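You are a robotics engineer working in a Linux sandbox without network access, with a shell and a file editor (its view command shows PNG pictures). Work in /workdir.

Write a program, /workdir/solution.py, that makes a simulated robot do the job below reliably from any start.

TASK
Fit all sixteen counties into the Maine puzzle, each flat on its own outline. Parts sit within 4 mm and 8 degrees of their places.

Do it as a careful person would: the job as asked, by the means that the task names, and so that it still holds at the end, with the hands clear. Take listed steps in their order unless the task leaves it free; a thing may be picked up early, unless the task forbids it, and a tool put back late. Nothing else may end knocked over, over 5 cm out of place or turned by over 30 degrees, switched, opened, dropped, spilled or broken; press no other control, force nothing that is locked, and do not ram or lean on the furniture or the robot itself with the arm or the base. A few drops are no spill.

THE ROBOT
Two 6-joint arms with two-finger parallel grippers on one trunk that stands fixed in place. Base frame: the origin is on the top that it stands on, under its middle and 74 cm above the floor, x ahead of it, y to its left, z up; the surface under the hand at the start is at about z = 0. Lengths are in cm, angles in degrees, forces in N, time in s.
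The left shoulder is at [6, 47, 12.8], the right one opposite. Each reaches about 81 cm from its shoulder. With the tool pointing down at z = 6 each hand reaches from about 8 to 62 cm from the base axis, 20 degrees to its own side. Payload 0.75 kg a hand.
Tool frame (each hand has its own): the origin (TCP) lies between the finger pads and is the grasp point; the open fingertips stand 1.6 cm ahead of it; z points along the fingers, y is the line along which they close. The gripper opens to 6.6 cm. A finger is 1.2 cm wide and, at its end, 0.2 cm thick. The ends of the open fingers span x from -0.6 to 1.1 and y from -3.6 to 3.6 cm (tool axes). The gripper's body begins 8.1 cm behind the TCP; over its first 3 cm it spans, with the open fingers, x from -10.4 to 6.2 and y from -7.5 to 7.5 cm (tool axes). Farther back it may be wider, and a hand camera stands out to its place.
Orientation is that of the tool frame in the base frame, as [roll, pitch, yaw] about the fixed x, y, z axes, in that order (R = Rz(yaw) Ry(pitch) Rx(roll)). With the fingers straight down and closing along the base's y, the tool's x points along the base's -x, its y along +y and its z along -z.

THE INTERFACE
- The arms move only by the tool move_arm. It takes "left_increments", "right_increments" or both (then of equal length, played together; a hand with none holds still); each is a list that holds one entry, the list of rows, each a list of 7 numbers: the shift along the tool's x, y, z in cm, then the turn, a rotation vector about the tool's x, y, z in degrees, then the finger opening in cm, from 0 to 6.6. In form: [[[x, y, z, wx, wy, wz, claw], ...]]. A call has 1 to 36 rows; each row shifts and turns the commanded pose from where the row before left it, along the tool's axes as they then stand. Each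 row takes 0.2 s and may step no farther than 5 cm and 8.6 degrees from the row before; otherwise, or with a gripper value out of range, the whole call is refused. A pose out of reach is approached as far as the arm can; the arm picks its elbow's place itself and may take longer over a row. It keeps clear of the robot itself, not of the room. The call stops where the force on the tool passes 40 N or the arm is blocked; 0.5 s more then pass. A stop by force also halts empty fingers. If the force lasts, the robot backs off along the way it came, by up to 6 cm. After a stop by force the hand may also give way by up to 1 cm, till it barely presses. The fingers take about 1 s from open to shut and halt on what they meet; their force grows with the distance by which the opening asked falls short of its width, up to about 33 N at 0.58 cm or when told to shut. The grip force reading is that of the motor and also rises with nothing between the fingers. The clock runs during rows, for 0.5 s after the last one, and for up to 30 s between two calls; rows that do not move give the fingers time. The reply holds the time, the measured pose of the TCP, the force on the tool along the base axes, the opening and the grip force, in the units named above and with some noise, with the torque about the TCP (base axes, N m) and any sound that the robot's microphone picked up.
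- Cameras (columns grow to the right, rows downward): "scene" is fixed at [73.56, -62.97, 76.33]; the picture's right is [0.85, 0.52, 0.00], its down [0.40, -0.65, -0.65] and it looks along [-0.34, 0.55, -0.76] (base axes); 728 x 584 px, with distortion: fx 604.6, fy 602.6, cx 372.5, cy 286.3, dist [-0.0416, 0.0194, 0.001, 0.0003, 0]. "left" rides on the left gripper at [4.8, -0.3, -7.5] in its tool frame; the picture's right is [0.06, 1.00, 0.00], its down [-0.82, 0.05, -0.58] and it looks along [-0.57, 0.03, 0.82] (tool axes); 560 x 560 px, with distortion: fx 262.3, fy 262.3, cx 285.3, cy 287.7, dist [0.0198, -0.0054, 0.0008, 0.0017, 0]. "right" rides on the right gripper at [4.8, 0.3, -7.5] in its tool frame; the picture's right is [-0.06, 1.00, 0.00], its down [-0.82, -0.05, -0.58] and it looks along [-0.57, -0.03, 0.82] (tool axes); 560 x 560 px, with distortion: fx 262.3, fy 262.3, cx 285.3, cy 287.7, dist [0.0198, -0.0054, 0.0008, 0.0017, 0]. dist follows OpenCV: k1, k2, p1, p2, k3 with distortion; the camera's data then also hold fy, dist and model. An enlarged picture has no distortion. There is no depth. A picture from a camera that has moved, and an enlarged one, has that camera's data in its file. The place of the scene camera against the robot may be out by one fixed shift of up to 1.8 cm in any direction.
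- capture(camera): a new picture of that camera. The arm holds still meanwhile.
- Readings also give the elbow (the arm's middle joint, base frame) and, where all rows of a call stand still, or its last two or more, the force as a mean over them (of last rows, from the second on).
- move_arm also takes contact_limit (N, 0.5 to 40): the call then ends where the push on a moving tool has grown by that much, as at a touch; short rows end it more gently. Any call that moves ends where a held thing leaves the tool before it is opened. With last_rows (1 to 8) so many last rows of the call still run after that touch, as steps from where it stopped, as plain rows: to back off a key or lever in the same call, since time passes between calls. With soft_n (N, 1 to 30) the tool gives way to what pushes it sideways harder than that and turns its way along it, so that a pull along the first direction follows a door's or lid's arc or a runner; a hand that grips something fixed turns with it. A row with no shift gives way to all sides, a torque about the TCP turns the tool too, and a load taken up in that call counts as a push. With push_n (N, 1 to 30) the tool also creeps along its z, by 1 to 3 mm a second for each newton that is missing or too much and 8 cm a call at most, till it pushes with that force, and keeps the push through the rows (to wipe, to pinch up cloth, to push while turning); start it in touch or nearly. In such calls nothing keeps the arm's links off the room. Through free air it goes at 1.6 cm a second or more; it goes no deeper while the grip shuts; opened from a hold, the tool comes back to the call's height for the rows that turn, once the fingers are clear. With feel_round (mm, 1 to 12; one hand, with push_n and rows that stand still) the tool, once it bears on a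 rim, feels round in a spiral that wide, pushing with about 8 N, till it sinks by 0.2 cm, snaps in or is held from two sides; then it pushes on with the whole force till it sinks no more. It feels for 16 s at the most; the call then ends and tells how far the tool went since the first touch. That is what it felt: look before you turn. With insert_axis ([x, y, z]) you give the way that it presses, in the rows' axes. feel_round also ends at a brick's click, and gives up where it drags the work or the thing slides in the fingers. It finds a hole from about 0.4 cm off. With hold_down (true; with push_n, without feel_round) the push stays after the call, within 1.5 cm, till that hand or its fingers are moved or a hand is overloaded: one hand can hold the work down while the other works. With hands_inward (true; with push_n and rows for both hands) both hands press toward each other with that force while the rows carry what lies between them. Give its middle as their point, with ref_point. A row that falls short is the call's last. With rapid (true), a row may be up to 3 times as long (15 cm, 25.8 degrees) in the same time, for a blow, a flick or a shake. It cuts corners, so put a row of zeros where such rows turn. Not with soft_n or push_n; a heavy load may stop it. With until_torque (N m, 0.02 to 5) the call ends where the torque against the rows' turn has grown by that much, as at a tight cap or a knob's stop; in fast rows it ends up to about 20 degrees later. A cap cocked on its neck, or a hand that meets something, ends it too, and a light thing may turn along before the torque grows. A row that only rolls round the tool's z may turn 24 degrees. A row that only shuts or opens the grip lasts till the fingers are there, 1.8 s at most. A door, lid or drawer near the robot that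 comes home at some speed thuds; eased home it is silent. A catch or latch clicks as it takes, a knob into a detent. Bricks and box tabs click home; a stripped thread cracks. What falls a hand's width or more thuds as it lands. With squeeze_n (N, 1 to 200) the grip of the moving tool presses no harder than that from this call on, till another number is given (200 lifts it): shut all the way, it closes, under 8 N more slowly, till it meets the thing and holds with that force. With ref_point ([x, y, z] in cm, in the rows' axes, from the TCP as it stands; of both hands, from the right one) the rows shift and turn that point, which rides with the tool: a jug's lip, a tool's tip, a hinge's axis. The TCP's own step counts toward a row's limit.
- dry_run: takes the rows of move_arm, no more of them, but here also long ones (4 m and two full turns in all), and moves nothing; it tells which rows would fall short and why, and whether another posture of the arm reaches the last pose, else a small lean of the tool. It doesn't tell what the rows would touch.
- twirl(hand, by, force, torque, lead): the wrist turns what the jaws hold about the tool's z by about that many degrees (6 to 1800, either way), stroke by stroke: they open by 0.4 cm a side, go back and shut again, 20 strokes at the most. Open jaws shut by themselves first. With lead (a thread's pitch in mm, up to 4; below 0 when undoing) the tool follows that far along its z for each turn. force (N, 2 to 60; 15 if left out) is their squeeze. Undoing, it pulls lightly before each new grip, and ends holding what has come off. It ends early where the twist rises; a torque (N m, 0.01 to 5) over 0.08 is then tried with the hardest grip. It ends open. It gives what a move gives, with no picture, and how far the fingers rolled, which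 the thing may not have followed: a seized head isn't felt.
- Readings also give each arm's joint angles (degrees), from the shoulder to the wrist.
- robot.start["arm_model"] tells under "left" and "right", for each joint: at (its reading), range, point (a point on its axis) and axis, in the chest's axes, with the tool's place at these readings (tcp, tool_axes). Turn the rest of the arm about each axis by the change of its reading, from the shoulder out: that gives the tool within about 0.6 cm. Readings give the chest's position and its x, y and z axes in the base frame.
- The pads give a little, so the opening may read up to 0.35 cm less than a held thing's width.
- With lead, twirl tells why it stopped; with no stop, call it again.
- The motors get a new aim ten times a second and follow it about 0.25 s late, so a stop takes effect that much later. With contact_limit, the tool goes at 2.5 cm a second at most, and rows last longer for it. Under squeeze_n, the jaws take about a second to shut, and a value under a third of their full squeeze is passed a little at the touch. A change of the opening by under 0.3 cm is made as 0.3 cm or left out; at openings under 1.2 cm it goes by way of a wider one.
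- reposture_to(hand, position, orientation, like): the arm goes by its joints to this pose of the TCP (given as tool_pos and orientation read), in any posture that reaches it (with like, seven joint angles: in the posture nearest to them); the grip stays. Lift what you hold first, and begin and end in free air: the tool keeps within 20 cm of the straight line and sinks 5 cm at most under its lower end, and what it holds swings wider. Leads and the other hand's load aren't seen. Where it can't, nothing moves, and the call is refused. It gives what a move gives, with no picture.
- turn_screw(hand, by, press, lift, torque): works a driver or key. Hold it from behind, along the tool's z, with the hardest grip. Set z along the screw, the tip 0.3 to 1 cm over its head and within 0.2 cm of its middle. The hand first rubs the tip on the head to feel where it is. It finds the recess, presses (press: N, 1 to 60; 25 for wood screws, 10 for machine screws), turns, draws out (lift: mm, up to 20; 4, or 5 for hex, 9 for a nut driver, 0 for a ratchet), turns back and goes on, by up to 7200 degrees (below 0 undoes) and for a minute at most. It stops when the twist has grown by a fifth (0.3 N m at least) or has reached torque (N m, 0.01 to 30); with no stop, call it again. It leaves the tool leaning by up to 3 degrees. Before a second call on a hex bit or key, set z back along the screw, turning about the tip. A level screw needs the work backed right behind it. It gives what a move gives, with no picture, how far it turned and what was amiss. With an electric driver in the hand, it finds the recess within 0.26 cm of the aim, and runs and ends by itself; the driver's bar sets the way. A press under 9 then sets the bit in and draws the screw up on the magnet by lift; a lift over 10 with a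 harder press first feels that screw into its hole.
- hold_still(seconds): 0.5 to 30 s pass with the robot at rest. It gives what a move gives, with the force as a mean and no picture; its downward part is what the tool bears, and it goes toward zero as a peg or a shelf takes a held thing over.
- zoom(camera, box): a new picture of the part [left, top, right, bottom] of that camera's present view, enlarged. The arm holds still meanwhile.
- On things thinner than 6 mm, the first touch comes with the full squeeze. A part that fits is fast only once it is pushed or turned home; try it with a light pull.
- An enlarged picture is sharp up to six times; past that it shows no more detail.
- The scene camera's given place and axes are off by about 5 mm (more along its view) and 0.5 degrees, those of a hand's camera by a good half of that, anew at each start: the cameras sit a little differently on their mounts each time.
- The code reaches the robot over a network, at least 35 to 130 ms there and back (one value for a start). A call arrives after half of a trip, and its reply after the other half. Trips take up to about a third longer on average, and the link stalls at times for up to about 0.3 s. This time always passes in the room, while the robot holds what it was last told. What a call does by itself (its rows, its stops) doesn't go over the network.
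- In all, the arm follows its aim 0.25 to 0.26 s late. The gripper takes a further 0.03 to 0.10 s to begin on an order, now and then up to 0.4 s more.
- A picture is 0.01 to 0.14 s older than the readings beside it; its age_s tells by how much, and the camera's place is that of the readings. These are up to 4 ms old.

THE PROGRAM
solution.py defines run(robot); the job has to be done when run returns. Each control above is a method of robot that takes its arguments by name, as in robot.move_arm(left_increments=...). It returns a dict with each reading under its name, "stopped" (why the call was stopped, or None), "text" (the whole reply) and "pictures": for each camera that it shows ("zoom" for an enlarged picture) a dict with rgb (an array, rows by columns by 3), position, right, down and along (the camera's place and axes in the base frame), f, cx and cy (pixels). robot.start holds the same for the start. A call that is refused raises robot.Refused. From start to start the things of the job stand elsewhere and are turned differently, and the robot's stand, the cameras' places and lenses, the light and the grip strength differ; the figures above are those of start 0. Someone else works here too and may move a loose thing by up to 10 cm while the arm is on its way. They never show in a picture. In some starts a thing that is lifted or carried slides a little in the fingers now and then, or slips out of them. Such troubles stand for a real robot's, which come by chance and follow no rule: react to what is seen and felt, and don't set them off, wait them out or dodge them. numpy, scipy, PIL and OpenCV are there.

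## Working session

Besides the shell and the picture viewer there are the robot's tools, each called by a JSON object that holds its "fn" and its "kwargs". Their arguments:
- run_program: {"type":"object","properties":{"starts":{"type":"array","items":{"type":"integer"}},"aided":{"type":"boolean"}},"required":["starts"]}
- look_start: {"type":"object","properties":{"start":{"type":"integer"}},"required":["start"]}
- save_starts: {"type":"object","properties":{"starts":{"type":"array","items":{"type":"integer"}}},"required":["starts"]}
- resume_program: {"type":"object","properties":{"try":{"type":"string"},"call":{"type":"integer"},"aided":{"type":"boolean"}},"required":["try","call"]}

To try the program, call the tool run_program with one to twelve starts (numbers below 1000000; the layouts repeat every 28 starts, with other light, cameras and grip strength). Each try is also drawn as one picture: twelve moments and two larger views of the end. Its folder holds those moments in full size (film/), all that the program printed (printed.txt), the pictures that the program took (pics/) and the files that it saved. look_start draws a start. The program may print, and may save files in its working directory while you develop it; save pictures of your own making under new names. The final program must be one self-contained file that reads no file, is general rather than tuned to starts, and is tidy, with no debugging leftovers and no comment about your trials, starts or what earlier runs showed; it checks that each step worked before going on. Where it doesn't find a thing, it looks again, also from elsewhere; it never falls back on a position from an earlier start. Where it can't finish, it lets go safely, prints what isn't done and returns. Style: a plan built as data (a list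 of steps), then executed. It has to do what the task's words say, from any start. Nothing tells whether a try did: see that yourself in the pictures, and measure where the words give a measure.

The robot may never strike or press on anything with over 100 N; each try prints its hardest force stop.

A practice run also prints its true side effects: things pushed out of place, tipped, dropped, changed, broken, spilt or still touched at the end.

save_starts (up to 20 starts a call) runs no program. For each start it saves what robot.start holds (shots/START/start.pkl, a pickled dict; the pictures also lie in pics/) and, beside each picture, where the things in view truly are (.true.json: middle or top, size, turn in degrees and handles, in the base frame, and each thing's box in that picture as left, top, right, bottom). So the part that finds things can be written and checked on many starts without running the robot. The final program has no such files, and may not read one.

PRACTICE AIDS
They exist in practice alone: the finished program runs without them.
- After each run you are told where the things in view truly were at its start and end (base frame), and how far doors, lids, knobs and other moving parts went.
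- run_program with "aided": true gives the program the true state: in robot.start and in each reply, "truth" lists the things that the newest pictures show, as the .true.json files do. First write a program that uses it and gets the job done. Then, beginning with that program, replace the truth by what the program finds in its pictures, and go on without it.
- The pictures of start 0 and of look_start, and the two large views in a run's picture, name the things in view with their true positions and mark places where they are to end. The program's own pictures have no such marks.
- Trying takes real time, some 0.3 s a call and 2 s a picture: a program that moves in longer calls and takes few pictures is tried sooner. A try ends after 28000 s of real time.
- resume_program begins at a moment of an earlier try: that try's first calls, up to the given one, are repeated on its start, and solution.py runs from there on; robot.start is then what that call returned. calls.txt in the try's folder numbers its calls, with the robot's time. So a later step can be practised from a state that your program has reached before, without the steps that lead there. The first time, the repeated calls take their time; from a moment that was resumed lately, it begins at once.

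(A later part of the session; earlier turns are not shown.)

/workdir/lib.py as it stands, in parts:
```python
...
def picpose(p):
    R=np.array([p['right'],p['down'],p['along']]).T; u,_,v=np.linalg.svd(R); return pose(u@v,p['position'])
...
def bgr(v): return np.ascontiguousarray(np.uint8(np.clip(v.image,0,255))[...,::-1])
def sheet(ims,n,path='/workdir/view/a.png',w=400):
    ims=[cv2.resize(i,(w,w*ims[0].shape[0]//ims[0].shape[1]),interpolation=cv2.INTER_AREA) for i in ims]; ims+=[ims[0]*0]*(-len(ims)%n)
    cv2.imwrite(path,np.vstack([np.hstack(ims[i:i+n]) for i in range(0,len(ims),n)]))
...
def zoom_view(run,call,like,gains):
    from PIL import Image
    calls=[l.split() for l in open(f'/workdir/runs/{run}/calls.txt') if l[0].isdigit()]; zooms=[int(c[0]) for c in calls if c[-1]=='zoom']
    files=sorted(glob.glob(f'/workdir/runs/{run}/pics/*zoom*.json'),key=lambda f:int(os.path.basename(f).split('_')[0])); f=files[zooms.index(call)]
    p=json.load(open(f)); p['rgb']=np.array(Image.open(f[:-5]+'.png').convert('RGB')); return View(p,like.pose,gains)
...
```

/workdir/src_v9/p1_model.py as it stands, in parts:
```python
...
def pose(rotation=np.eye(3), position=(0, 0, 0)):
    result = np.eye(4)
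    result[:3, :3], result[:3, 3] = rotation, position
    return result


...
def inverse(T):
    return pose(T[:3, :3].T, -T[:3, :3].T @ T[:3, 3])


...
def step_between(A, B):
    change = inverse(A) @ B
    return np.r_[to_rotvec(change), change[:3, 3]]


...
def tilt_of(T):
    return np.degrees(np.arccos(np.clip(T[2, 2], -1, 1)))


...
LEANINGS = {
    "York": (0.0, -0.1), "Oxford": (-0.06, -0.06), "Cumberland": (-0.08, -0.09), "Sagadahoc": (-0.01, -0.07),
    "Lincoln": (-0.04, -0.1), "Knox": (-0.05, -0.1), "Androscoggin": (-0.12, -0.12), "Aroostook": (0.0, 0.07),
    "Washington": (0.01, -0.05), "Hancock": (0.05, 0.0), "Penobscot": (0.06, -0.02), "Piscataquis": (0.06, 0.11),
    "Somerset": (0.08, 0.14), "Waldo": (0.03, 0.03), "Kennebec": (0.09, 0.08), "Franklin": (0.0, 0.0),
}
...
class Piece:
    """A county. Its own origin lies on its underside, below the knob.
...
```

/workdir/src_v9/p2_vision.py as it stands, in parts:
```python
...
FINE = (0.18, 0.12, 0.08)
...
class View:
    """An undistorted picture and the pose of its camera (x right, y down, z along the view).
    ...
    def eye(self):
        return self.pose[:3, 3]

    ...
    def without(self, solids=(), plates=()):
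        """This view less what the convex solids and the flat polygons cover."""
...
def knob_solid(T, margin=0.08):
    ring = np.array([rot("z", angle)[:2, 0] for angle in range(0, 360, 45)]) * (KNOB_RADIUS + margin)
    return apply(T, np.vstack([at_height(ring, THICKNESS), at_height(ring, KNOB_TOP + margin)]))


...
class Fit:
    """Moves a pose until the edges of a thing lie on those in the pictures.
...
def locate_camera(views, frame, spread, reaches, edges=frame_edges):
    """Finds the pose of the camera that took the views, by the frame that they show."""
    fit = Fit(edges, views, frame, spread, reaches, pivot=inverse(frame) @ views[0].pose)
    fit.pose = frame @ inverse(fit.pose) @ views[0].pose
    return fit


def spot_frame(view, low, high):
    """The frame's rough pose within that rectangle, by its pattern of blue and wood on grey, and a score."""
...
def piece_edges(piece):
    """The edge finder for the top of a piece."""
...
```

{"fn": "run_program", "kwargs": {"starts": [1048,1049,1050,1051,1052,1053,1054,1055,1056,1057,1058,1059]}}

```text
start 1048: the program ran to its end; ended at 848 s after 722 calls; force stops 0; side effects: none; picture: runs/044_start1048/film.png
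truly, at the start (base frame, cm): puzzle frame middle [34.5, 2.0, 1.3], turned 90.0 degrees; aroostook piece middle [42.8, -27.0, 1.9], turned 76.0 degrees; somerset piece middle [38.4, 39.3, 1.9], turned 62.0 degrees; piscataquis piece middle [29.2, -21.6, 1.9], turned 21.0 degrees; penobscot piece middle [35.7, 23.5, 1.9], turned 157.0 degrees; washington piece middle [14.3, -20.8, 1.6], turned -141.0 degrees; oxford piece middle [17.4, 27.1, 1.9], turned -111.0 degrees; franklin piece middle [30.1, -35.8, 1.9], turned 15.0 degrees; hancock piece middle [23.4, 39.2, 1.9], turned 147.0 degrees; kennebec piece middle [50.1, -38.8, 1.9], turned -95.0 degrees; waldo piece middle [25.9, 19.8, 1.9], turned -14.0 degrees; cumberland piece middle [39.5, -15.3, 1.9], turned -106.0 degrees; york piece middle [49.7, 30.3, 1.9], turned -145.0 degrees; androscoggin piece middle [36.0, -38.0, 1.9], turned -167.0 degrees; lincoln piece middle [46.5, 24.1, 1.9], turned 83.0 degrees; sagadahoc piece middle [23.7, -38.2, 1.9], turned -171.0 degrees
truly, at the end (base frame, cm): puzzle frame middle [34.5, 2.0, 1.3], turned 90.0 degrees; aroostook piece middle [25.9, 2.5, 2.6], turned 90.0 degrees; somerset piece middle [31.8, -2.6, 2.6], turned 90.0 degrees; piscataquis piece middle [30.7, 0.8, 2.6], turned 90.0 degrees; penobscot piece middle [32.7, 4.3, 2.6], turned 90.0 degrees; washington piece middle [35.9, 9.5, 2.6], turned 90.0 degrees; oxford piece middle [39.5, -7.1, 2.6], turned 90.0 degrees; franklin piece middle [35.9, -5.0, 2.6], turned 90.0 degrees; hancock piece middle [38.1, 5.8, 2.6], turned 90.0 degrees; kennebec piece middle [40.5, -1.4, 2.6], turned 90.0 degrees; waldo piece middle [39.4, 2.1, 2.6], turned 90.0 degrees; cumberland piece middle [45.1, -4.8, 2.6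], turned 90.0 degrees; york piece middle [47.3, -6.5, 2.6], turned 90.0 degrees; androscoggin piece middle [41.8, -4.3, 2.6], turned 90.0 degrees; lincoln piece middle [43.4, 0.7, 2.6], turned 88.0 degrees; sagadahoc piece middle [44.4, -2.0, 2.6], turned 90.0 degrees
All sixteen counties are in place.

start 1049: the program ran to its end; ended at 1103 s after 808 calls; force stops 0; side effects: none; picture: runs/044_start1049/film.png
truly, at the start (base frame, cm): puzzle frame middle [49.5, 7.0, 1.3], turned 90.0 degrees; aroostook piece middle [57.8, -22.0, 1.9], turned 76.0 degrees; somerset piece middle [48.3, 47.7, 1.9], turned -4.0 degrees; piscataquis piece middle [29.9, -24.4, 1.6], turned -169.0 degrees; penobscot piece middle [51.1, 27.9, 1.9], turned 114.0 degrees; washington piece middle [41.4, -22.6, 1.9], turned -145.0 degrees; oxford piece middle [42.0, 36.4, 1.9], turned 93.0 degrees; franklin piece middle [51.2, -34.2, 1.9], turned 123.0 degrees; hancock piece middle [19.7, 39.3, 1.3], turned 170.0 degrees; kennebec piece middle [60.7, -33.4, 1.9], turned 163.0 degrees; waldo piece middle [30.9, 29.5, 1.6], turned 133.0 degrees; cumberland piece middle [53.1, -10.8, 1.9], turned 92.0 degrees; york piece middle [63.7, 40.3, 1.9], turned -143.0 degrees; androscoggin piece middle [60.7, -10.4, 1.9], turned 122.0 degrees; lincoln piece middle [63.9, 27.6, 1.9], turned -147.0 degrees; sagadahoc piece middle [35.3, -35.9, 1.9], turned 126.0 degrees
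truly, at the end (base frame, cm): puzzle frame middle [48.5, 10.9, 1.3], turned 90.0 degrees; aroostook piece middle [39.8, 11.4, 2.6], turned 90.0 degrees; somerset piece middle [45.8, 6.3, 2.6], turned 89.0 degrees; piscataquis piece middle [44.6, 9.7, 2.6], turned 90.0 degrees; penobscot piece middle [46.5, 13.2, 2.6], turned 90.0 degrees; washington piece middle [49.9, 18.4, 2.6], turned 90.0 degrees; oxford piece middle [53.5, 1.9, 2.6], turned 90.0 degrees; franklin piece middle [49.8, 3.9, 2.6], turned 90.0 degrees; hancock piece middle [52.0, 14.7, 2.6], turned 90.0 degrees; kennebec piece middle [54.3, 7.4, 2.6], turned 89.0 degrees; waldo piece middle [53.3, 10.9, 2.6], turned 90.0 degrees; cumberland piece middle [59.0, 4.0, 2.6], turned 90.0 degrees; york piece middle [61.2, 2.4, 2.6], turned 90.0 degrees; androscoggin piece middle [55.7, 4.6, 2.6], turned 90.0 degrees; lincoln piece middle [57.4, 9.4, 2.6], turned 89.0 degrees; sagadahoc piece middle [58.3, 6.9, 2.6], turned 90.0 degrees
All sixteen counties are in place.

start 1050: the program ran to its end; ended at 1021 s after 814 calls; force stops 0; side effects: none; picture: runs/044_start1050/film.png
truly, at the start (base frame, cm): puzzle frame middle [49.5, 7.0, 1.3], turned 90.0 degrees; aroostook piece middle [57.8, -22.0, 1.9], turned 76.0 degrees; somerset piece middle [45.7, 50.1, 1.9], turned 4.0 degrees; piscataquis piece middle [38.0, -13.1, 1.9], turned 20.0 degrees; penobscot piece middle [51.1, 27.9, 1.9], turned 114.0 degrees; washington piece middle [40.4, -26.6, 1.9], turned 125.0 degrees; oxford piece middle [42.0, 36.4, 1.9], turned 93.0 degrees; franklin piece middle [52.1, -33.0, 1.9], turned 64.0 degrees; hancock piece middle [36.7, 43.7, 1.9], turned 180.0 degrees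; kennebec piece middle [62.7, -34.1, 1.9], turned 83.0 degrees; waldo piece middle [33.4, 25.0, 1.9], turned 66.0 degrees; cumberland piece middle [53.1, -10.8, 1.9], turned 92.0 degrees; york piece middle [65.9, 33.2, 1.9], turned 47.0 degrees; androscoggin piece middle [46.8, -14.7, 1.9], turned -179.0 degrees; lincoln piece middle [63.5, 26.5, 1.9], turned -79.0 degrees; sagadahoc piece middle [43.0, -34.5, 1.9], turned 99.0 degrees
truly, at the end (base frame, cm): puzzle frame middle [49.5, 7.0, 1.3], turned 90.0 degrees; aroostook piece middle [40.9, 7.5, 2.6], turned 90.0 degrees; somerset piece middle [46.9, 2.3, 2.6], turned 90.0 degrees; piscataquis piece middle [45.6, 5.8, 2.6], turned 90.0 degrees; penobscot piece middle [47.6, 9.3, 2.6], turned 90.0 degrees; washington piece middle [50.8, 14.5, 2.6], turned 90.0 degrees; oxford piece middle [54.5, -2.0, 2.6], turned 90.0 degrees; franklin piece middle [50.9, 0.0, 2.6], turned 90.0 degrees; hancock piece middle [53.1, 10.8, 2.6], turned 90.0 degrees; kennebec piece middle [55.4, 3.5, 2.6], turned 90.0 degrees; waldo piece middle [54.5, 7.1, 2.6], turned 90.0 degrees; cumberland piece middle [60.1, 0.2, 2.6], turned 90.0 degrees; york piece middle [62.3, -1.5, 2.6], turned 90.0 degrees; androscoggin piece middle [56.7, 0.8, 2.6], turned 90.0 degrees; lincoln piece middle [58.4, 5.6, 2.6], turned 89.0 degrees; sagadahoc piece middle [59.4, 3.2, 2.6], turned 90.0 degrees
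All sixteen counties are in place.

start 1051: the program ran to its end; ended at 878 s after 714 calls; force stops 0; side effects: none; picture: runs/044_start1051/film.png
truly, at the start (base frame, cm): puzzle frame middle [44.5, 2.0, 1.3], turned 90.0 degrees; aroostook piece middle [52.8, -27.0, 1.9], turned 76.0 degrees; somerset piece middle [48.4, 39.3, 1.9], turned 62.0 degrees; piscataquis piece middle [37.7, -16.5, 1.9], turned 115.0 degrees; penobscot piece middle [46.1, 22.9, 1.9], turned 114.0 degrees; washington piece middle [26.5, -34.4, 1.8], turned -95.0 degrees; oxford piece middle [28.7, 25.5, 1.9], turned -4.0 degrees; franklin piece middle [44.7, -39.1, 1.9], turned -119.0 degrees; hancock piece middle [34.0, 37.5, 1.9], turned 89.0 degrees; kennebec piece middle [54.5, -40.2, 1.9], turned 159.0 degrees; waldo piece middle [35.0, 28.5, 1.9], turned -44.0 degrees; cumberland piece middle [48.1, -15.8, 1.9], turned 92.0 degrees; york piece middle [59.0, 26.0, 1.9], turned 92.0 degrees; androscoggin piece middle [55.7, -15.4, 1.9], turned 122.0 degrees; lincoln piece middle [57.3, 18.4, 1.9], turned 111.0 degrees; sagadahoc piece middle [35.8, -40.0, 1.9], turned 29.0 degrees
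truly, at the end (base frame, cm): puzzle frame middle [44.5, 2.0, 1.3], turned 90.0 degrees; aroostook piece middle [35.9, 2.5, 2.6], turned 90.0 degrees; somerset piece middle [41.8, -2.6, 2.6], turned 90.0 degrees; piscataquis piece middle [40.7, 0.8, 2.6], turned 90.0 degrees; penobscot piece middle [42.7, 4.3, 2.6], turned 90.0 degrees; washington piece middle [45.9, 9.5, 2.6], turned 90.0 degrees; oxford piece middle [49.6, -7.0, 2.6], turned 90.0 degrees; franklin piece middle [45.9, -5.0, 2.6], turned 90.0 degrees; hancock piece middle [48.1, 5.8, 2.6], turned 90.0 degrees; kennebec piece middle [50.4, -1.5, 2.6], turned 90.0 degrees; waldo piece middle [49.5, 2.1, 2.6], turned 90.0 degrees; cumberland piece middle [55.1, -4.8, 2.6], turned 90.0 degrees; york piece middle [57.3, -6.5, 2.6], turned 90.0 degrees; androscoggin piece middle [51.8, -4.3, 2.6], turned 89.0 degrees; lincoln piece middle [53.4, 0.7, 2.6], turned 89.0 degrees; sagadahoc piece middle [54.4, -1.9, 2.6], turned 90.0 degrees
fit Aroostook: Aroostook is gone
All sixteen counties are in place.

start 1052: the program ran to its end; ended at 980 s after 732 calls; force stops 0; side effects: none; picture: runs/044_start1052/film.png
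truly, at the start (base frame, cm): puzzle frame middle [49.1, 1.5, 1.3], turned 91.0 degrees; aroostook piece middle [57.7, -27.4, 1.9], turned 77.0 degrees; somerset piece middle [51.0, 42.8, 1.9], turned -11.0 degrees; piscataquis piece middle [41.9, -20.6, 1.9], turned 105.0 degrees; penobscot piece middle [47.0, 22.1, 1.9], turned -7.0 degrees; washington piece middle [34.0, -35.8, 1.9], turned 12.0 degrees; oxford piece middle [37.2, 37.5, 1.9], turned 155.0 degrees; franklin piece middle [52.2, -38.4, 1.9], turned 65.0 degrees; hancock piece middle [30.4, 26.8, 1.7], turned -70.0 degrees; kennebec piece middle [62.6, -35.3, 1.9], turned 56.0 degrees; waldo piece middle [33.8, 17.9, 1.9], turned -11.0 degrees; cumberland piece middle [52.9, -16.2, 1.9], turned 93.0 degrees; york piece middle [59.6, 29.7, 1.9], turned 54.0 degrees; androscoggin piece middle [60.5, -15.7, 1.9], turned 122.0 degrees; lincoln piece middle [62.4, 21.0, 1.9], turned 47.0 degrees; sagadahoc piece middle [43.1, -40.0, 1.9], turned 100.0 degrees
truly, at the end (base frame, cm): puzzle frame middle [49.1, 1.5, 1.3], turned 91.0 degrees; aroostook piece middle [40.5, 1.9, 2.6], turned 91.0 degrees; somerset piece middle [46.4, -3.2, 2.6], turned 90.0 degrees; piscataquis piece middle [45.2, 0.3, 2.6], turned 91.0 degrees; penobscot piece middle [47.2, 3.8, 2.6], turned 91.0 degrees; washington piece middle [50.4, 9.1, 2.6], turned 91.0 degrees; oxford piece middle [54.1, -7.5, 2.6], turned 91.0 degrees; franklin piece middle [50.6, -5.6, 2.6], turned 90.0 degrees; hancock piece middle [52.6, 5.4, 2.6], turned 91.0 degrees; kennebec piece middle [55.1, -1.9, 2.6], turned 90.0 degrees; waldo piece middle [54.0, 1.7, 2.6], turned 90.0 degrees; cumberland piece middle [59.7, -5.3, 2.6], turned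 90.0 degrees; york piece middle [62.0, -6.8, 2.6], turned 91.0 degrees; androscoggin piece middle [56.4, -4.7, 2.6], turned 90.0 degrees; lincoln piece middle [58.0, 0.2, 2.6], turned 88.0 degrees; sagadahoc piece middle [59.1, -2.4, 2.6], turned 90.0 degrees
All sixteen counties are in place.

start 1053: the program ran to its end; ended at 954 s after 755 calls; force stops 0; side effects: none; picture: runs/044_start1053/film.png
truly, at the start (base frame, cm): puzzle frame middle [49.5, 7.0, 1.3], turned 90.0 degrees; aroostook piece middle [57.8, -22.0, 1.9], turned 76.0 degrees; somerset piece middle [43.6, 46.6, 1.9], turned 133.0 degrees; piscataquis piece middle [43.7, -12.3, 1.9], turned -172.0 degrees; penobscot piece middle [51.1, 27.9, 1.9], turned 114.0 degrees; washington piece middle [23.5, -24.5, 1.3], turned 88.0 degrees; oxford piece middle [42.0, 36.4, 1.9], turned 93.0 degrees; franklin piece middle [45.0, -33.7, 1.9], turned 164.0 degrees; hancock piece middle [29.8, 42.9, 1.6], turned -82.0 degrees; kennebec piece middle [62.6, -29.9, 1.9], turned 55.0 degrees; waldo piece middle [32.0, 31.8, 1.8], turned -124.0 degrees; cumberland piece middle [53.1, -10.8, 1.9], turned 92.0 degrees; york piece middle [62.0, 32.3, 1.9], turned -18.0 degrees; androscoggin piece middle [60.7, -10.4, 1.9], turned 122.0 degrees; lincoln piece middle [55.4, 47.0, 1.9], turned -168.0 degrees; sagadahoc piece middle [37.9, -35.4, 1.9], turned -101.0 degrees
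truly, at the end (base frame, cm): puzzle frame middle [49.5, 7.0, 1.3], turned 90.0 degrees; aroostook piece middle [40.9, 7.5, 2.6], turned 90.0 degrees; somerset piece middle [46.9, 2.3, 2.6], turned 90.0 degrees; piscataquis piece middle [45.7, 5.8, 2.6], turned 90.0 degrees; penobscot piece middle [47.6, 9.2, 2.6], turned 90.0 degrees; washington piece middle [50.8, 14.5, 2.6], turned 90.0 degrees; oxford piece middle [54.5, -2.0, 2.6], turned 90.0 degrees; franklin piece middle [50.9, 0.0, 2.6], turned 90.0 degrees; hancock piece middle [53.0, 10.8, 2.6], turned 90.0 degrees; kennebec piece middle [55.3, 3.5, 2.6], turned 89.0 degrees; waldo piece middle [54.4, 7.1, 2.6], turned 90.0 degrees; cumberland piece middle [60.1, 0.2, 2.6], turned 90.0 degrees; york piece middle [62.2, -1.5, 2.6], turned 90.0 degrees; androscoggin piece middle [56.8, 0.7, 2.6], turned 89.0 degrees; lincoln piece middle [58.5, 5.5, 2.6], turned 89.0 degrees; sagadahoc piece middle [59.5, 3.1, 2.6], turned 90.0 degrees
All sixteen counties are in place.

start 1054: the program ran to its end; ended at 887 s after 705 calls; force stops 0; side effects: none; picture: runs/044_start1054/film.png
truly, at the start (base frame, cm): puzzle frame middle [49.5, 7.0, 1.3], turned 90.0 degrees; aroostook piece middle [57.8, -22.0, 1.9], turned 76.0 degrees; somerset piece middle [53.7, 50.4, 1.9], turned 27.0 degrees; piscataquis piece middle [35.5, -14.1, 1.9], turned 116.0 degrees; penobscot piece middle [51.1, 27.9, 1.9], turned 114.0 degrees; washington piece middle [36.0, -26.7, 1.9], turned -176.0 degrees; oxford piece middle [36.6, 23.7, 1.9], turned -77.0 degrees; franklin piece middle [45.7, -26.4, 1.9], turned -171.0 degrees; hancock piece middle [37.9, 32.8, 1.9], turned 11.0 degrees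; kennebec piece middle [65.7, -33.8, 1.9], turned -127.0 degrees; waldo piece middle [22.1, 43.1, 1.3], turned -115.0 degrees; cumberland piece middle [53.1, -10.8, 1.9], turned 92.0 degrees; york piece middle [62.5, 33.0, 1.9], turned -123.0 degrees; androscoggin piece middle [60.7, -10.4, 1.9], turned 122.0 degrees; lincoln piece middle [62.0, 24.3, 1.9], turned 110.0 degrees; sagadahoc piece middle [43.0, -34.5, 1.9], turned 99.0 degrees
truly, at the end (base frame, cm): puzzle frame middle [49.5, 7.0, 1.3], turned 90.0 degrees; aroostook piece middle [40.9, 7.5, 2.6], turned 90.0 degrees; somerset piece middle [46.8, 2.3, 2.6], turned 90.0 degrees; piscataquis piece middle [45.6, 5.8, 2.6], turned 90.0 degrees; penobscot piece middle [47.7, 9.2, 2.6], turned 90.0 degrees; washington piece middle [50.8, 14.5, 2.6], turned 90.0 degrees; oxford piece middle [54.5, -2.0, 2.6], turned 90.0 degrees; franklin piece middle [51.0, -0.1, 2.6], turned 90.0 degrees; hancock piece middle [53.1, 10.8, 2.6], turned 90.0 degrees; kennebec piece middle [55.4, 3.5, 2.6], turned 90.0 degrees; waldo piece middle [54.5, 7.0, 2.6], turned 90.0 degrees; cumberland piece middle [60.0, 0.3, 2.6], turned 91.0 degrees; york piece middle [62.2, -1.5, 2.6], turned 89.0 degrees; androscoggin piece middle [56.7, 0.8, 2.6], turned 90.0 degrees; lincoln piece middle [58.4, 5.6, 2.6], turned 90.0 degrees; sagadahoc piece middle [59.5, 3.2, 2.6], turned 90.0 degrees
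All sixteen counties are in place.

start 1055: the program ran to its end; ended at 1073 s after 863 calls; force stops 0; side effects: none; picture: runs/044_start1055/film.png
truly, at the start (base frame, cm): puzzle frame middle [49.9, 7.5, 1.3], turned 91.0 degrees; aroostook piece middle [58.7, -21.4, 1.9], turned 77.0 degrees; somerset piece middle [53.3, 44.8, 1.9], turned 63.0 degrees; piscataquis piece middle [42.8, -14.6, 1.9], turned 105.0 degrees; penobscot piece middle [48.6, 30.9, 1.9], turned -178.0 degrees; washington piece middle [19.9, -21.1, 1.3], turned 26.0 degrees; oxford piece middle [34.6, 33.7, 1.9], turned -36.0 degrees; franklin piece middle [52.2, -34.9, 1.9], turned -156.0 degrees; hancock piece middle [38.9, 42.9, 1.9], turned 89.0 degrees; kennebec piece middle [60.5, -35.2, 1.9], turned -65.0 degrees; waldo piece middle [35.4, 23.6, 1.9], turned -36.0 degrees; cumberland piece middle [53.7, -10.2, 1.9], turned 93.0 degrees; york piece middle [65.2, 31.8, 1.9], turned 28.0 degrees; androscoggin piece middle [60.6, -11.1, 1.9], turned -89.0 degrees; lincoln piece middle [62.1, 25.0, 1.9], turned 111.0 degrees; sagadahoc piece middle [35.9, -35.3, 1.9], turned -144.0 degrees
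truly, at the end (base frame, cm): puzzle frame middle [49.9, 7.6, 1.3], turned 91.0 degrees; aroostook piece middle [41.3, 7.9, 2.6], turned 91.0 degrees; somerset piece middle [47.3, 2.9, 2.6], turned 90.0 degrees; piscataquis piece middle [46.1, 6.3, 2.6], turned 91.0 degrees; penobscot piece middle [48.0, 9.7, 2.6], turned 91.0 degrees; washington piece middle [51.2, 15.1, 2.6], turned 91.0 degrees; oxford piece middle [55.1, -1.4, 2.6], turned 91.0 degrees; franklin piece middle [51.4, 0.5, 2.6], turned 91.0 degrees; hancock piece middle [53.5, 11.4, 2.6], turned 91.0 degrees; kennebec piece middle [55.8, 4.2, 2.6], turned 91.0 degrees; waldo piece middle [54.8, 7.8, 2.6], turned 91.0 degrees; cumberland piece middle [60.6, 0.9, 2.6], turned 91.0 degrees; york piece middle [62.8, -0.8, 2.6], turned 91.0 degrees; androscoggin piece middle [57.2, 1.4, 2.6], turned 91.0 degrees; lincoln piece middle [58.8, 6.4, 2.6], turned 91.0 degrees; sagadahoc piece middle [59.9, 3.8, 2.6], turned 91.0 degrees
All sixteen counties are in place.

start 1056: the program ran to its end; ended at 1083 s after 840 calls; force stops 0; side effects: none; picture: runs/044_start1056/film.png
truly, at the start (base frame, cm): puzzle frame middle [49.8, -3.7, 1.3], turned 91.0 degrees; aroostook piece middle [58.7, -32.5, 1.9], turned 77.0 degrees; somerset piece middle [52.9, 33.7, 1.9], turned 63.0 degrees; piscataquis piece middle [36.9, -25.3, 1.9], turned 99.0 degrees; penobscot piece middle [50.9, 17.3, 1.9], turned 115.0 degrees; washington piece middle [41.4, -37.4, 1.9], turned 126.0 degrees; oxford piece middle [41.7, 25.5, 1.9], turned 94.0 degrees; franklin piece middle [54.3, -45.3, 1.9], turned 117.0 degrees; hancock piece middle [38.6, 31.6, 1.9], turned 90.0 degrees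; kennebec piece middle [62.2, -44.8, 1.9], turned -100.0 degrees; waldo piece middle [34.8, 14.9, 1.9], turned 2.0 degrees; cumberland piece middle [53.7, -21.4, 1.9], turned 93.0 degrees; york piece middle [64.3, 29.4, 1.9], turned 155.0 degrees; androscoggin piece middle [59.8, -19.7, 1.9], turned 75.0 degrees; lincoln piece middle [63.7, 20.5, 1.9], turned 169.0 degrees; sagadahoc piece middle [44.2, -45.3, 1.9], turned 100.0 degrees
truly, at the end (base frame, cm): puzzle frame middle [49.9, -3.6, 1.3], turned 91.0 degrees; aroostook piece middle [41.3, -3.3, 2.6], turned 91.0 degrees; somerset piece middle [47.4, -8.4, 2.6], turned 91.0 degrees; piscataquis piece middle [46.0, -4.9, 2.6], turned 91.0 degrees; penobscot piece middle [47.8, -1.4, 2.6], turned 91.0 degrees; washington piece middle [51.0, 3.9, 2.6], turned 91.0 degrees; oxford piece middle [55.0, -12.5, 2.6], turned 91.0 degrees; franklin piece middle [51.5, -10.6, 2.6], turned 92.0 degrees; hancock piece middle [53.4, 0.3, 2.6], turned 91.0 degrees; kennebec piece middle [55.8, -7.0, 2.6], turned 91.0 degrees; waldo piece middle [54.8, -3.4, 2.6], turned 91.0 degrees; cumberland piece middle [60.7, -10.2, 2.6], turned 91.0 degrees; york piece middle [62.8, -11.8, 2.6], turned 91.0 degrees; androscoggin piece middle [57.3, -9.7, 2.6], turned 90.0 degrees; lincoln piece middle [58.9, -4.8, 2.6], turned 91.0 degrees; sagadahoc piece middle [59.9, -7.3, 2.6], turned 91.0 degrees
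fit Lincoln: Lincoln is gone
All sixteen counties are in place.

start 1057: the program ran to its end; ended at 1172 s after 805 calls; force stops 0; side effects: none; picture: runs/044_start1057/film.png
truly, at the start (base frame, cm): puzzle frame middle [48.9, 6.4, 1.3], turned 91.0 degrees; aroostook piece middle [57.5, -22.5, 1.9], turned 77.0 degrees; somerset piece middle [52.4, 43.7, 1.9], turned 63.0 degrees; piscataquis piece middle [42.7, -10.3, 1.9], turned -86.0 degrees; penobscot piece middle [50.3, 27.4, 1.9], turned 114.0 degrees; washington piece middle [32.6, -27.1, 1.9], turned 4.0 degrees; oxford piece middle [41.1, 35.7, 1.9], turned 93.0 degrees; franklin piece middle [52.0, -33.6, 1.9], turned 65.0 degrees; hancock piece middle [38.0, 41.8, 1.9], turned 89.0 degrees; kennebec piece middle [62.6, -33.1, 1.9], turned -93.0 degrees; waldo piece middle [29.9, 43.2, 1.6], turned 20.0 degrees; cumberland piece middle [53.1, -10.0, 1.9], turned 58.0 degrees; york piece middle [59.4, 34.6, 1.9], turned 54.0 degrees; androscoggin piece middle [62.0, -11.9, 1.9], turned 96.0 degrees; lincoln piece middle [65.4, 25.4, 1.9], turned -147.0 degrees; sagadahoc piece middle [39.4, -35.3, 1.9], turned -78.0 degrees
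truly, at the end (base frame, cm): puzzle frame middle [48.9, 6.5, 1.3], turned 91.0 degrees; aroostook piece middle [40.3, 6.8, 2.6], turned 91.0 degrees; somerset piece middle [46.3, 1.8, 2.6], turned 90.0 degrees; piscataquis piece middle [45.0, 5.2, 2.6], turned 91.0 degrees; penobscot piece middle [47.0, 8.7, 2.6], turned 91.0 degrees; washington piece middle [50.2, 13.9, 2.6], turned 90.0 degrees; oxford piece middle [53.9, -2.5, 2.6], turned 91.0 degrees; franklin piece middle [50.4, -0.6, 2.6], turned 91.0 degrees; hancock piece middle [52.5, 10.3, 2.6], turned 91.0 degrees; kennebec piece middle [54.9, 3.0, 2.6], turned 92.0 degrees; waldo piece middle [53.9, 6.6, 2.6], turned 91.0 degrees; cumberland piece middle [59.6, -0.3, 2.6], turned 92.0 degrees; york piece middle [61.8, -1.9, 2.6], turned 91.0 degrees; androscoggin piece middle [56.3, 0.2, 2.6], turned 91.0 degrees; lincoln piece middle [57.8, 5.2, 2.6], turned 90.0 degrees; sagadahoc piece middle [59.0, 2.6, 2.6], turned 91.0 degrees
All sixteen counties are in place.

start 1058: the program ran to its end; ended at 982 s after 747 calls; force stops 0; side effects: none; picture: runs/044_start1058/film.png
truly, at the start (base frame, cm): puzzle frame middle [46.7, 7.9, 1.3], turned 92.0 degrees; aroostook piece middle [55.8, -20.9, 1.9], turned 78.0 degrees; somerset piece middle [48.4, 49.0, 1.9], turned -172.0 degrees; piscataquis piece middle [18.3, -28.2, 1.3], turned -26.0 degrees; penobscot piece middle [47.7, 28.9, 1.9], turned 115.0 degrees; washington piece middle [37.8, -20.4, 1.9], turned -2.0 degrees; oxford piece middle [38.4, 37.1, 1.9], turned 94.0 degrees; franklin piece middle [50.5, -32.0, 1.9], turned 66.0 degrees; hancock piece middle [27.0, 39.6, 1.6], turned -1.0 degrees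; kennebec piece middle [60.8, -28.6, 1.9], turned 57.0 degrees; waldo piece middle [35.7, 43.9, 1.9], turned -127.0 degrees; cumberland piece middle [50.8, -9.7, 1.9], turned 94.0 degrees; york piece middle [60.5, 31.9, 1.9], turned -160.0 degrees; androscoggin piece middle [62.6, -7.9, 1.9], turned -51.0 degrees; lincoln piece middle [62.4, 42.5, 1.9], turned 8.0 degrees; sagadahoc piece middle [37.0, -31.8, 1.9], turned 112.0 degrees
truly, at the end (base frame, cm): puzzle frame middle [46.7, 7.9, 1.3], turned 92.0 degrees; aroostook piece middle [38.1, 8.1, 2.6], turned 92.0 degrees; somerset piece middle [44.2, 3.1, 2.6], turned 91.0 degrees; piscataquis piece middle [42.9, 6.6, 2.6], turned 92.0 degrees; penobscot piece middle [44.7, 10.1, 2.6], turned 92.0 degrees; washington piece middle [47.8, 15.4, 2.6], turned 92.0 degrees; oxford piece middle [51.9, -1.0, 2.6], turned 92.0 degrees; franklin piece middle [48.3, 0.9, 2.6], turned 91.0 degrees; hancock piece middle [50.1, 11.8, 2.6], turned 91.0 degrees; kennebec piece middle [52.6, 4.6, 2.6], turned 91.0 degrees; waldo piece middle [51.6, 8.1, 2.6], turned 91.0 degrees; cumberland piece middle [57.4, 1.4, 2.6], turned 91.0 degrees; york piece middle [59.7, -0.2, 2.6], turned 92.0 degrees; androscoggin piece middle [54.1, 1.8, 2.6], turned 91.0 degrees; lincoln piece middle [55.7, 6.7, 2.6], turned 91.0 degrees; sagadahoc piece middle [56.8, 4.2, 2.6], turned 91.0 degrees
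All sixteen counties are in place.

start 1059: the program ran to its end; ended at 926 s after 734 calls; force stops 0; side effects: none; picture: runs/044_start1059/film.png
truly, at the start (base frame, cm): puzzle frame middle [43.4, 2.5, 1.3], turned 92.0 degrees; aroostook piece middle [52.8, -26.2, 1.9], turned 78.0 degrees; somerset piece middle [48.7, 35.8, 1.9], turned 5.0 degrees; piscataquis piece middle [38.0, -18.3, 1.9], turned -45.0 degrees; penobscot piece middle [43.7, 21.1, 1.9], turned 92.0 degrees; washington piece middle [30.0, -31.7, 1.9], turned 23.0 degrees; oxford piece middle [23.5, 27.7, 1.7], turned -140.0 degrees; franklin piece middle [47.6, -37.4, 1.9], turned 66.0 degrees; hancock piece middle [31.6, 37.6, 1.9], turned 91.0 degrees; kennebec piece middle [61.2, -38.2, 1.9], turned -5.0 degrees; waldo piece middle [31.8, 29.2, 1.9], turned -119.0 degrees; cumberland piece middle [47.7, -15.1, 1.9], turned 94.0 degrees; york piece middle [57.6, 35.5, 1.9], turned 43.0 degrees; androscoggin piece middle [56.8, -14.7, 1.9], turned -155.0 degrees; lincoln piece middle [58.2, 20.5, 1.9], turned -163.0 degrees; sagadahoc piece middle [38.6, -39.2, 1.9], turned 101.0 degrees
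truly, at the end (base frame, cm): puzzle frame middle [43.5, 2.6, 1.3], turned 92.0 degrees; aroostook piece middle [34.8, 2.7, 2.6], turned 92.0 degrees; somerset piece middle [40.9, -2.2, 2.6], turned 92.0 degrees; piscataquis piece middle [39.6, 1.2, 2.6], turned 93.0 degrees; penobscot piece middle [41.4, 4.7, 2.6], turned 93.0 degrees; washington piece middle [44.5, 10.1, 2.6], turned 92.0 degrees; oxford piece middle [48.7, -6.3, 2.6], turned 92.0 degrees; franklin piece middle [45.2, -4.4, 2.6], turned 92.0 degrees; hancock piece middle [46.9, 6.5, 2.6], turned 92.0 degrees; kennebec piece middle [49.4, -0.7, 2.6], turned 92.0 degrees; waldo piece middle [48.3, 2.8, 2.6], turned 92.0 degrees; cumberland piece middle [54.2, -3.8, 2.6], turned 92.0 degrees; york piece middle [56.5, -5.5, 2.6], turned 92.0 degrees; androscoggin piece middle [50.9, -3.4, 2.6], turned 92.0 degrees; lincoln piece middle [52.4, 1.5, 2.6], turned 92.0 degrees; sagadahoc piece middle [53.6, -0.9, 2.6], turned 92.0 degrees
All sixteen counties are in place.
```

```bash
cd /workdir && cat > t86.py <<'EOF'
"""End state from the last whole-frame scene picture of each try."""
from lib import *
from PIL import Image
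import sys
def load(f):
    p=json.load(open(f)); p['rgb']=np.array(Image.open(f[:-5]+'.png').convert('RGB')); return p
ims=[]
for run in sorted(glob.glob(f'runs/{sys.argv[1]}*')):
    files=sorted(glob.glob(f'{run}/pics/*zoom*.json'),key=lambda f:int(os.path.basename(f).split('_')[0]))
    pics=[load(f) for f in files[-17:]]
    views=[View(p,picpose(p),np.ones(3)) for p in pics]
    F,_=spot_frame(views[0],np.array([25,-15]),np.array([60,20]))
    for v in views: v.pose=inverse(F)@v.pose
    pieces=[Piece(n) for n in LEANINGS]
    fit=locate_camera([views[0].without([knob_solid(p.home) for p in pieces])],np.eye(4),[2]*6,(1.5,.8,.4,.2,.12,.1))
    for v in views: v.pose=fit.pose
    k=pieces[5]; v=views[6].without([knob_solid(p.home,.2) for p in pieces if p is not k])
    flat=Fit(piece_edges(k),[v],k.home,(.001,.001,3,.2,.2,.001),(.3,)+FINE); free=Fit(piece_edges(k),[v],flat.pose,(10,10,3,.2,.2,.001),FINE)
    print(run,'frame',round(fit.share,2),'Knox share',round(flat.share,2),'turn,dx,dy',step_between(k.home,flat.pose)[2:5].round(2),'tilt',round(tilt_of(free.pose),1))
    im=bgr(views[6]); cv2.putText(im,run[-4:],(5,40),0,1.3,(0,0,255),3); ims.append(im)
sheet(ims,4,w=330)
EOF
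python t86.py 044
```

```text
runs/044_start1048 frame 0.88 Knox share 1.0 turn,dx,dy [-1.05  0.05 -0.02] tilt 2.3
runs/044_start1049 frame 0.95 Knox share 1.0 turn,dx,dy [ 0.02  0.01 -0.1 ] tilt 0.1
runs/044_start1050 frame 0.96 Knox share 1.0 turn,dx,dy [-0.53 -0.05 -0.13] tilt 1.3
runs/044_start1051 frame 0.93 Knox share 1.02 turn,dx,dy [-0.57  0.01 -0.07] tilt 1.5
runs/044_start1052 frame 0.98 Knox share 0.94 turn,dx,dy [-0.6  -0.02 -0.13] tilt 0.9
runs/044_start1053 frame 0.94 Knox share 1.0 turn,dx,dy [ 0.19 -0.05 -0.14] tilt 1.1
runs/044_start1054 frame 0.97 Knox share 1.0 turn,dx,dy [-0.   -0.01 -0.12] tilt 1.2
runs/044_start1055 frame 0.92 Knox share 0.98 turn,dx,dy [-0.29  0.07 -0.05] tilt 1.1
runs/044_start1056 frame 0.84 Knox share 1.0 turn,dx,dy [ 1.1  -0.09 -0.1 ] tilt 1.0
runs/044_start1057 frame 0.91 Knox share 1.0 turn,dx,dy [-0.01  0.05 -0.05] tilt 0.8
runs/044_start1058 frame 0.94 Knox share 1.0 turn,dx,dy [-0.08 -0.06 -0.11] tilt 2.0
runs/044_start1059 frame 0.98 Knox share 1.0 turn,dx,dy [ 0.25 -0.07 -0.12] tilt 1.2
```

View /workdir/view/a.png

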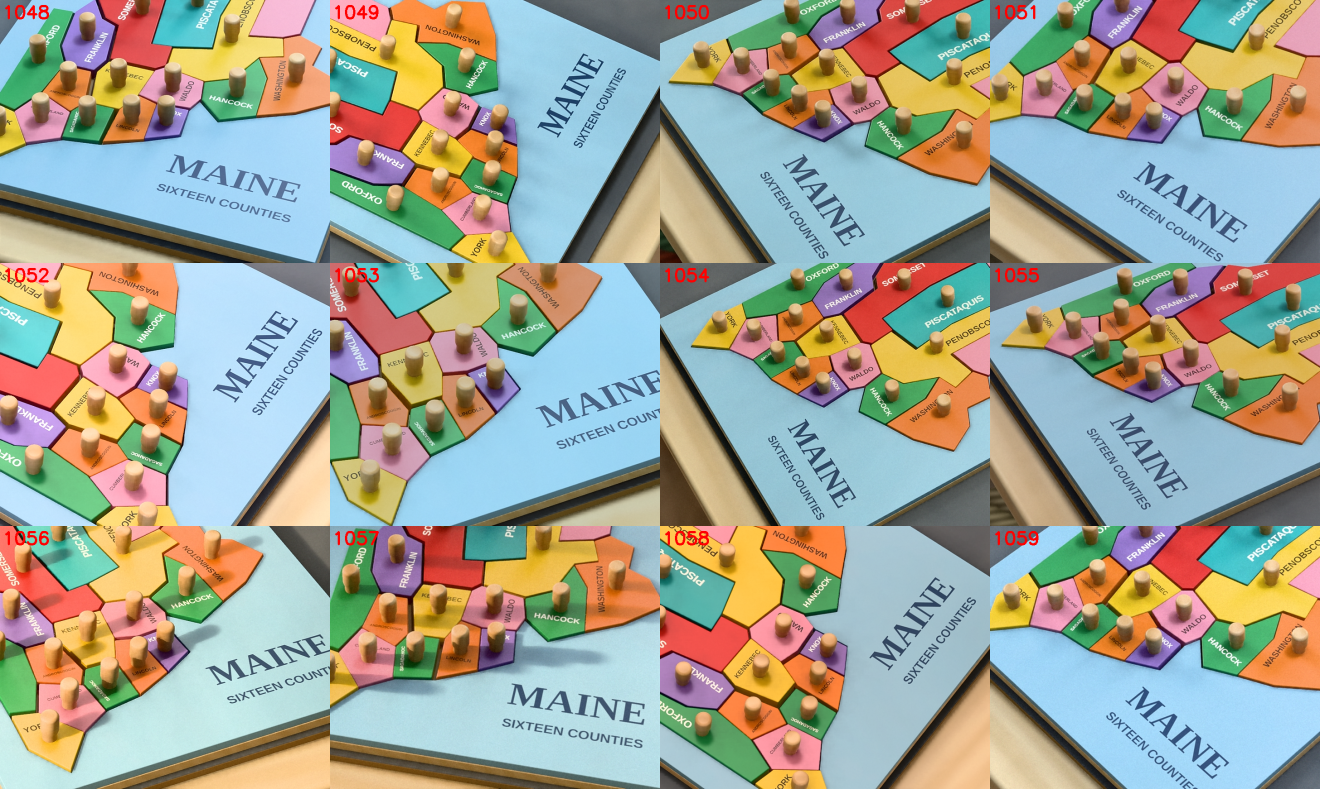

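View /workdir/runs/044_start1049/film.png

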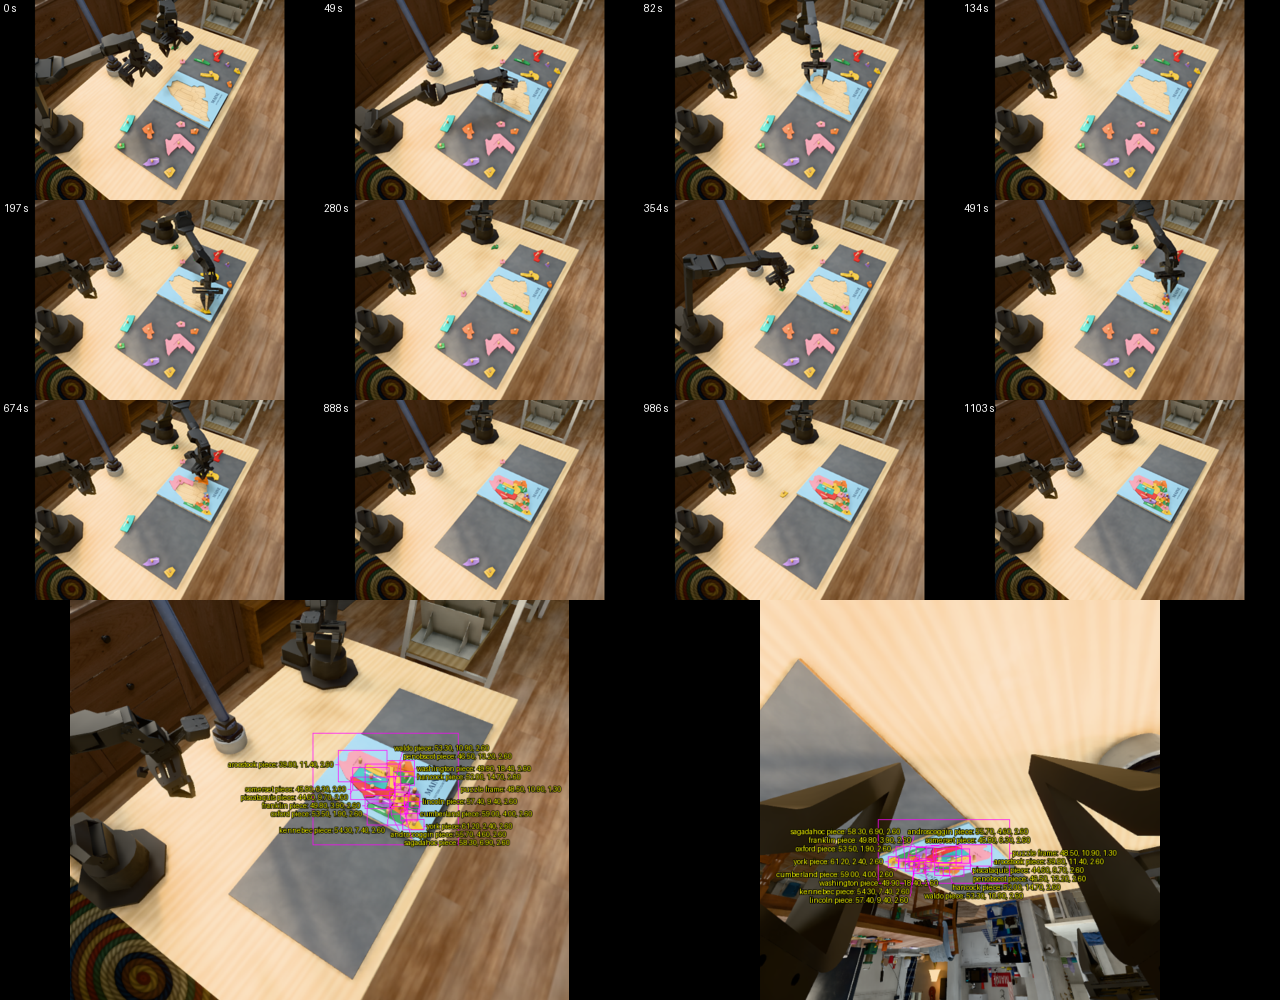

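```bash
cd /workdir && cat > t87.py <<'EOF'
from lib import *
from PIL import Image
def load(f):
    p=json.load(open(f)); p['rgb']=np.array(Image.open(f[:-5]+'.png').convert('RGB')); return p
def files(run): return sorted(glob.glob(f'runs/{run}/pics/*zoom*.json'),key=lambda f:int(os.path.basename(f).split('_')[0]))
for run in ('044_start1049','037_start1038','037_start1046'):
    out=[]
    for p in map(load,files(run)[1:19]):
        if p['rgb'].shape[0]==p['rgb'].shape[1]: out.append(f"cam z {p['position'][2]:.0f}"); continue
        if len(out) in (1,2,3,4): out.append('.'); continue
        v=View(p,picpose(p),np.ones(3)); F,_=spot_frame(v,np.array([30,-10]),np.array([58,18])); f=Fit(frame_edges,[v],F,(.001,.001,3,1,1,.001),(1.5,.8,.4,.2,.12)); out.append(str(f.pose[:2,3].round(1)))
    print(run,*out)
ims=[]
for run in ('044_start1051','044_start1056'):
    f0=json.load(open(f'runs/{run}/pics/000_scene.json'))['f']; fs=files(run); js=[json.load(open(f)) for f in fs]
    full=[i for i,j in enumerate(js) if abs(j['f']-f0)<8 and j['position'][2]>45]
    print(run,full)
    i=full[-1]; h=max(k for k in range(i) if js[k]['position'][2]<45)
    for k in (full[1],h,i): ims.append(cv2.resize(cv2.imread(fs[k][:-5]+'.png'),(440,380),interpolation=cv2.INTER_AREA))
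sheet(ims,3,w=440)
EOF
python t87.py; cat chk.py | head -20
```

```text
044_start1049 [48.6  6.4] . . . . cam z 23 cam z 21 [48.5  6.4] cam z 16 [48.4  6.4] cam z 17 [47.4 10.3] [47.3 10.3] [47.4 10.3] cam z 17 [47.4 10.3] cam z 13 [47.4 10.3]
037_start1038 [50.4  5.9] . . . . cam z 23 cam z 21 [50.4  5.9] cam z 16 [50.4  5.9] cam z 17 [50.4  5.9] cam z 16 [50.4  5.9] cam z 15 [50.4  5.9] cam z 16 [47.4  6.3]
037_start1046 [39.4 -3.3] . . . . cam z 23 cam z 21 [39.3 -3.3] cam z 17 [39.4 -3.2] cam z 18 [39.7 -3.2] cam z 18 [39.8 -3.2] cam z 15 [37.3 -0.9] [37.6 -1. ] [37.3 -0.9]
044_start1051 []
# usage: chk.py "fx fy | x y yaw ..." in the truth list's order
from lib import *
import sys
ORD='Aroostook Somerset Piscataquis Penobscot Washington Oxford Franklin Hancock Kennebec Waldo Cumberland York Androscoggin Lincoln Sagadahoc'.split()
def rel(n):
    p=Piece(n); m=p.home[:2,3]+(p.outline.max(0)+p.outline.min(0))/2; return np.array([-m[1],m[0]])
if len(sys.argv)==1: print(' '.join(f'{n[:4]}({rel(n)[0]:.1f},{rel(n)[1]:.1f})' for n in ORD))
for a in sys.argv[1:]:
    v=np.array(a.split(),float).reshape(-1,2); print(' '.join(f'{n[:4]}{np.linalg.norm(x-v[0]-rel(n))*10:.1f}' for n,x in zip(ORD,v[1:])))Traceback (most recent call last):
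  File "/workdir/t87.py", line 18, in <module>
    i=full[-1]; h=max(k for k in range(i) if js[k]['position'][2]<45)
      ~~~~^^^^
IndexError: list index out of range
```

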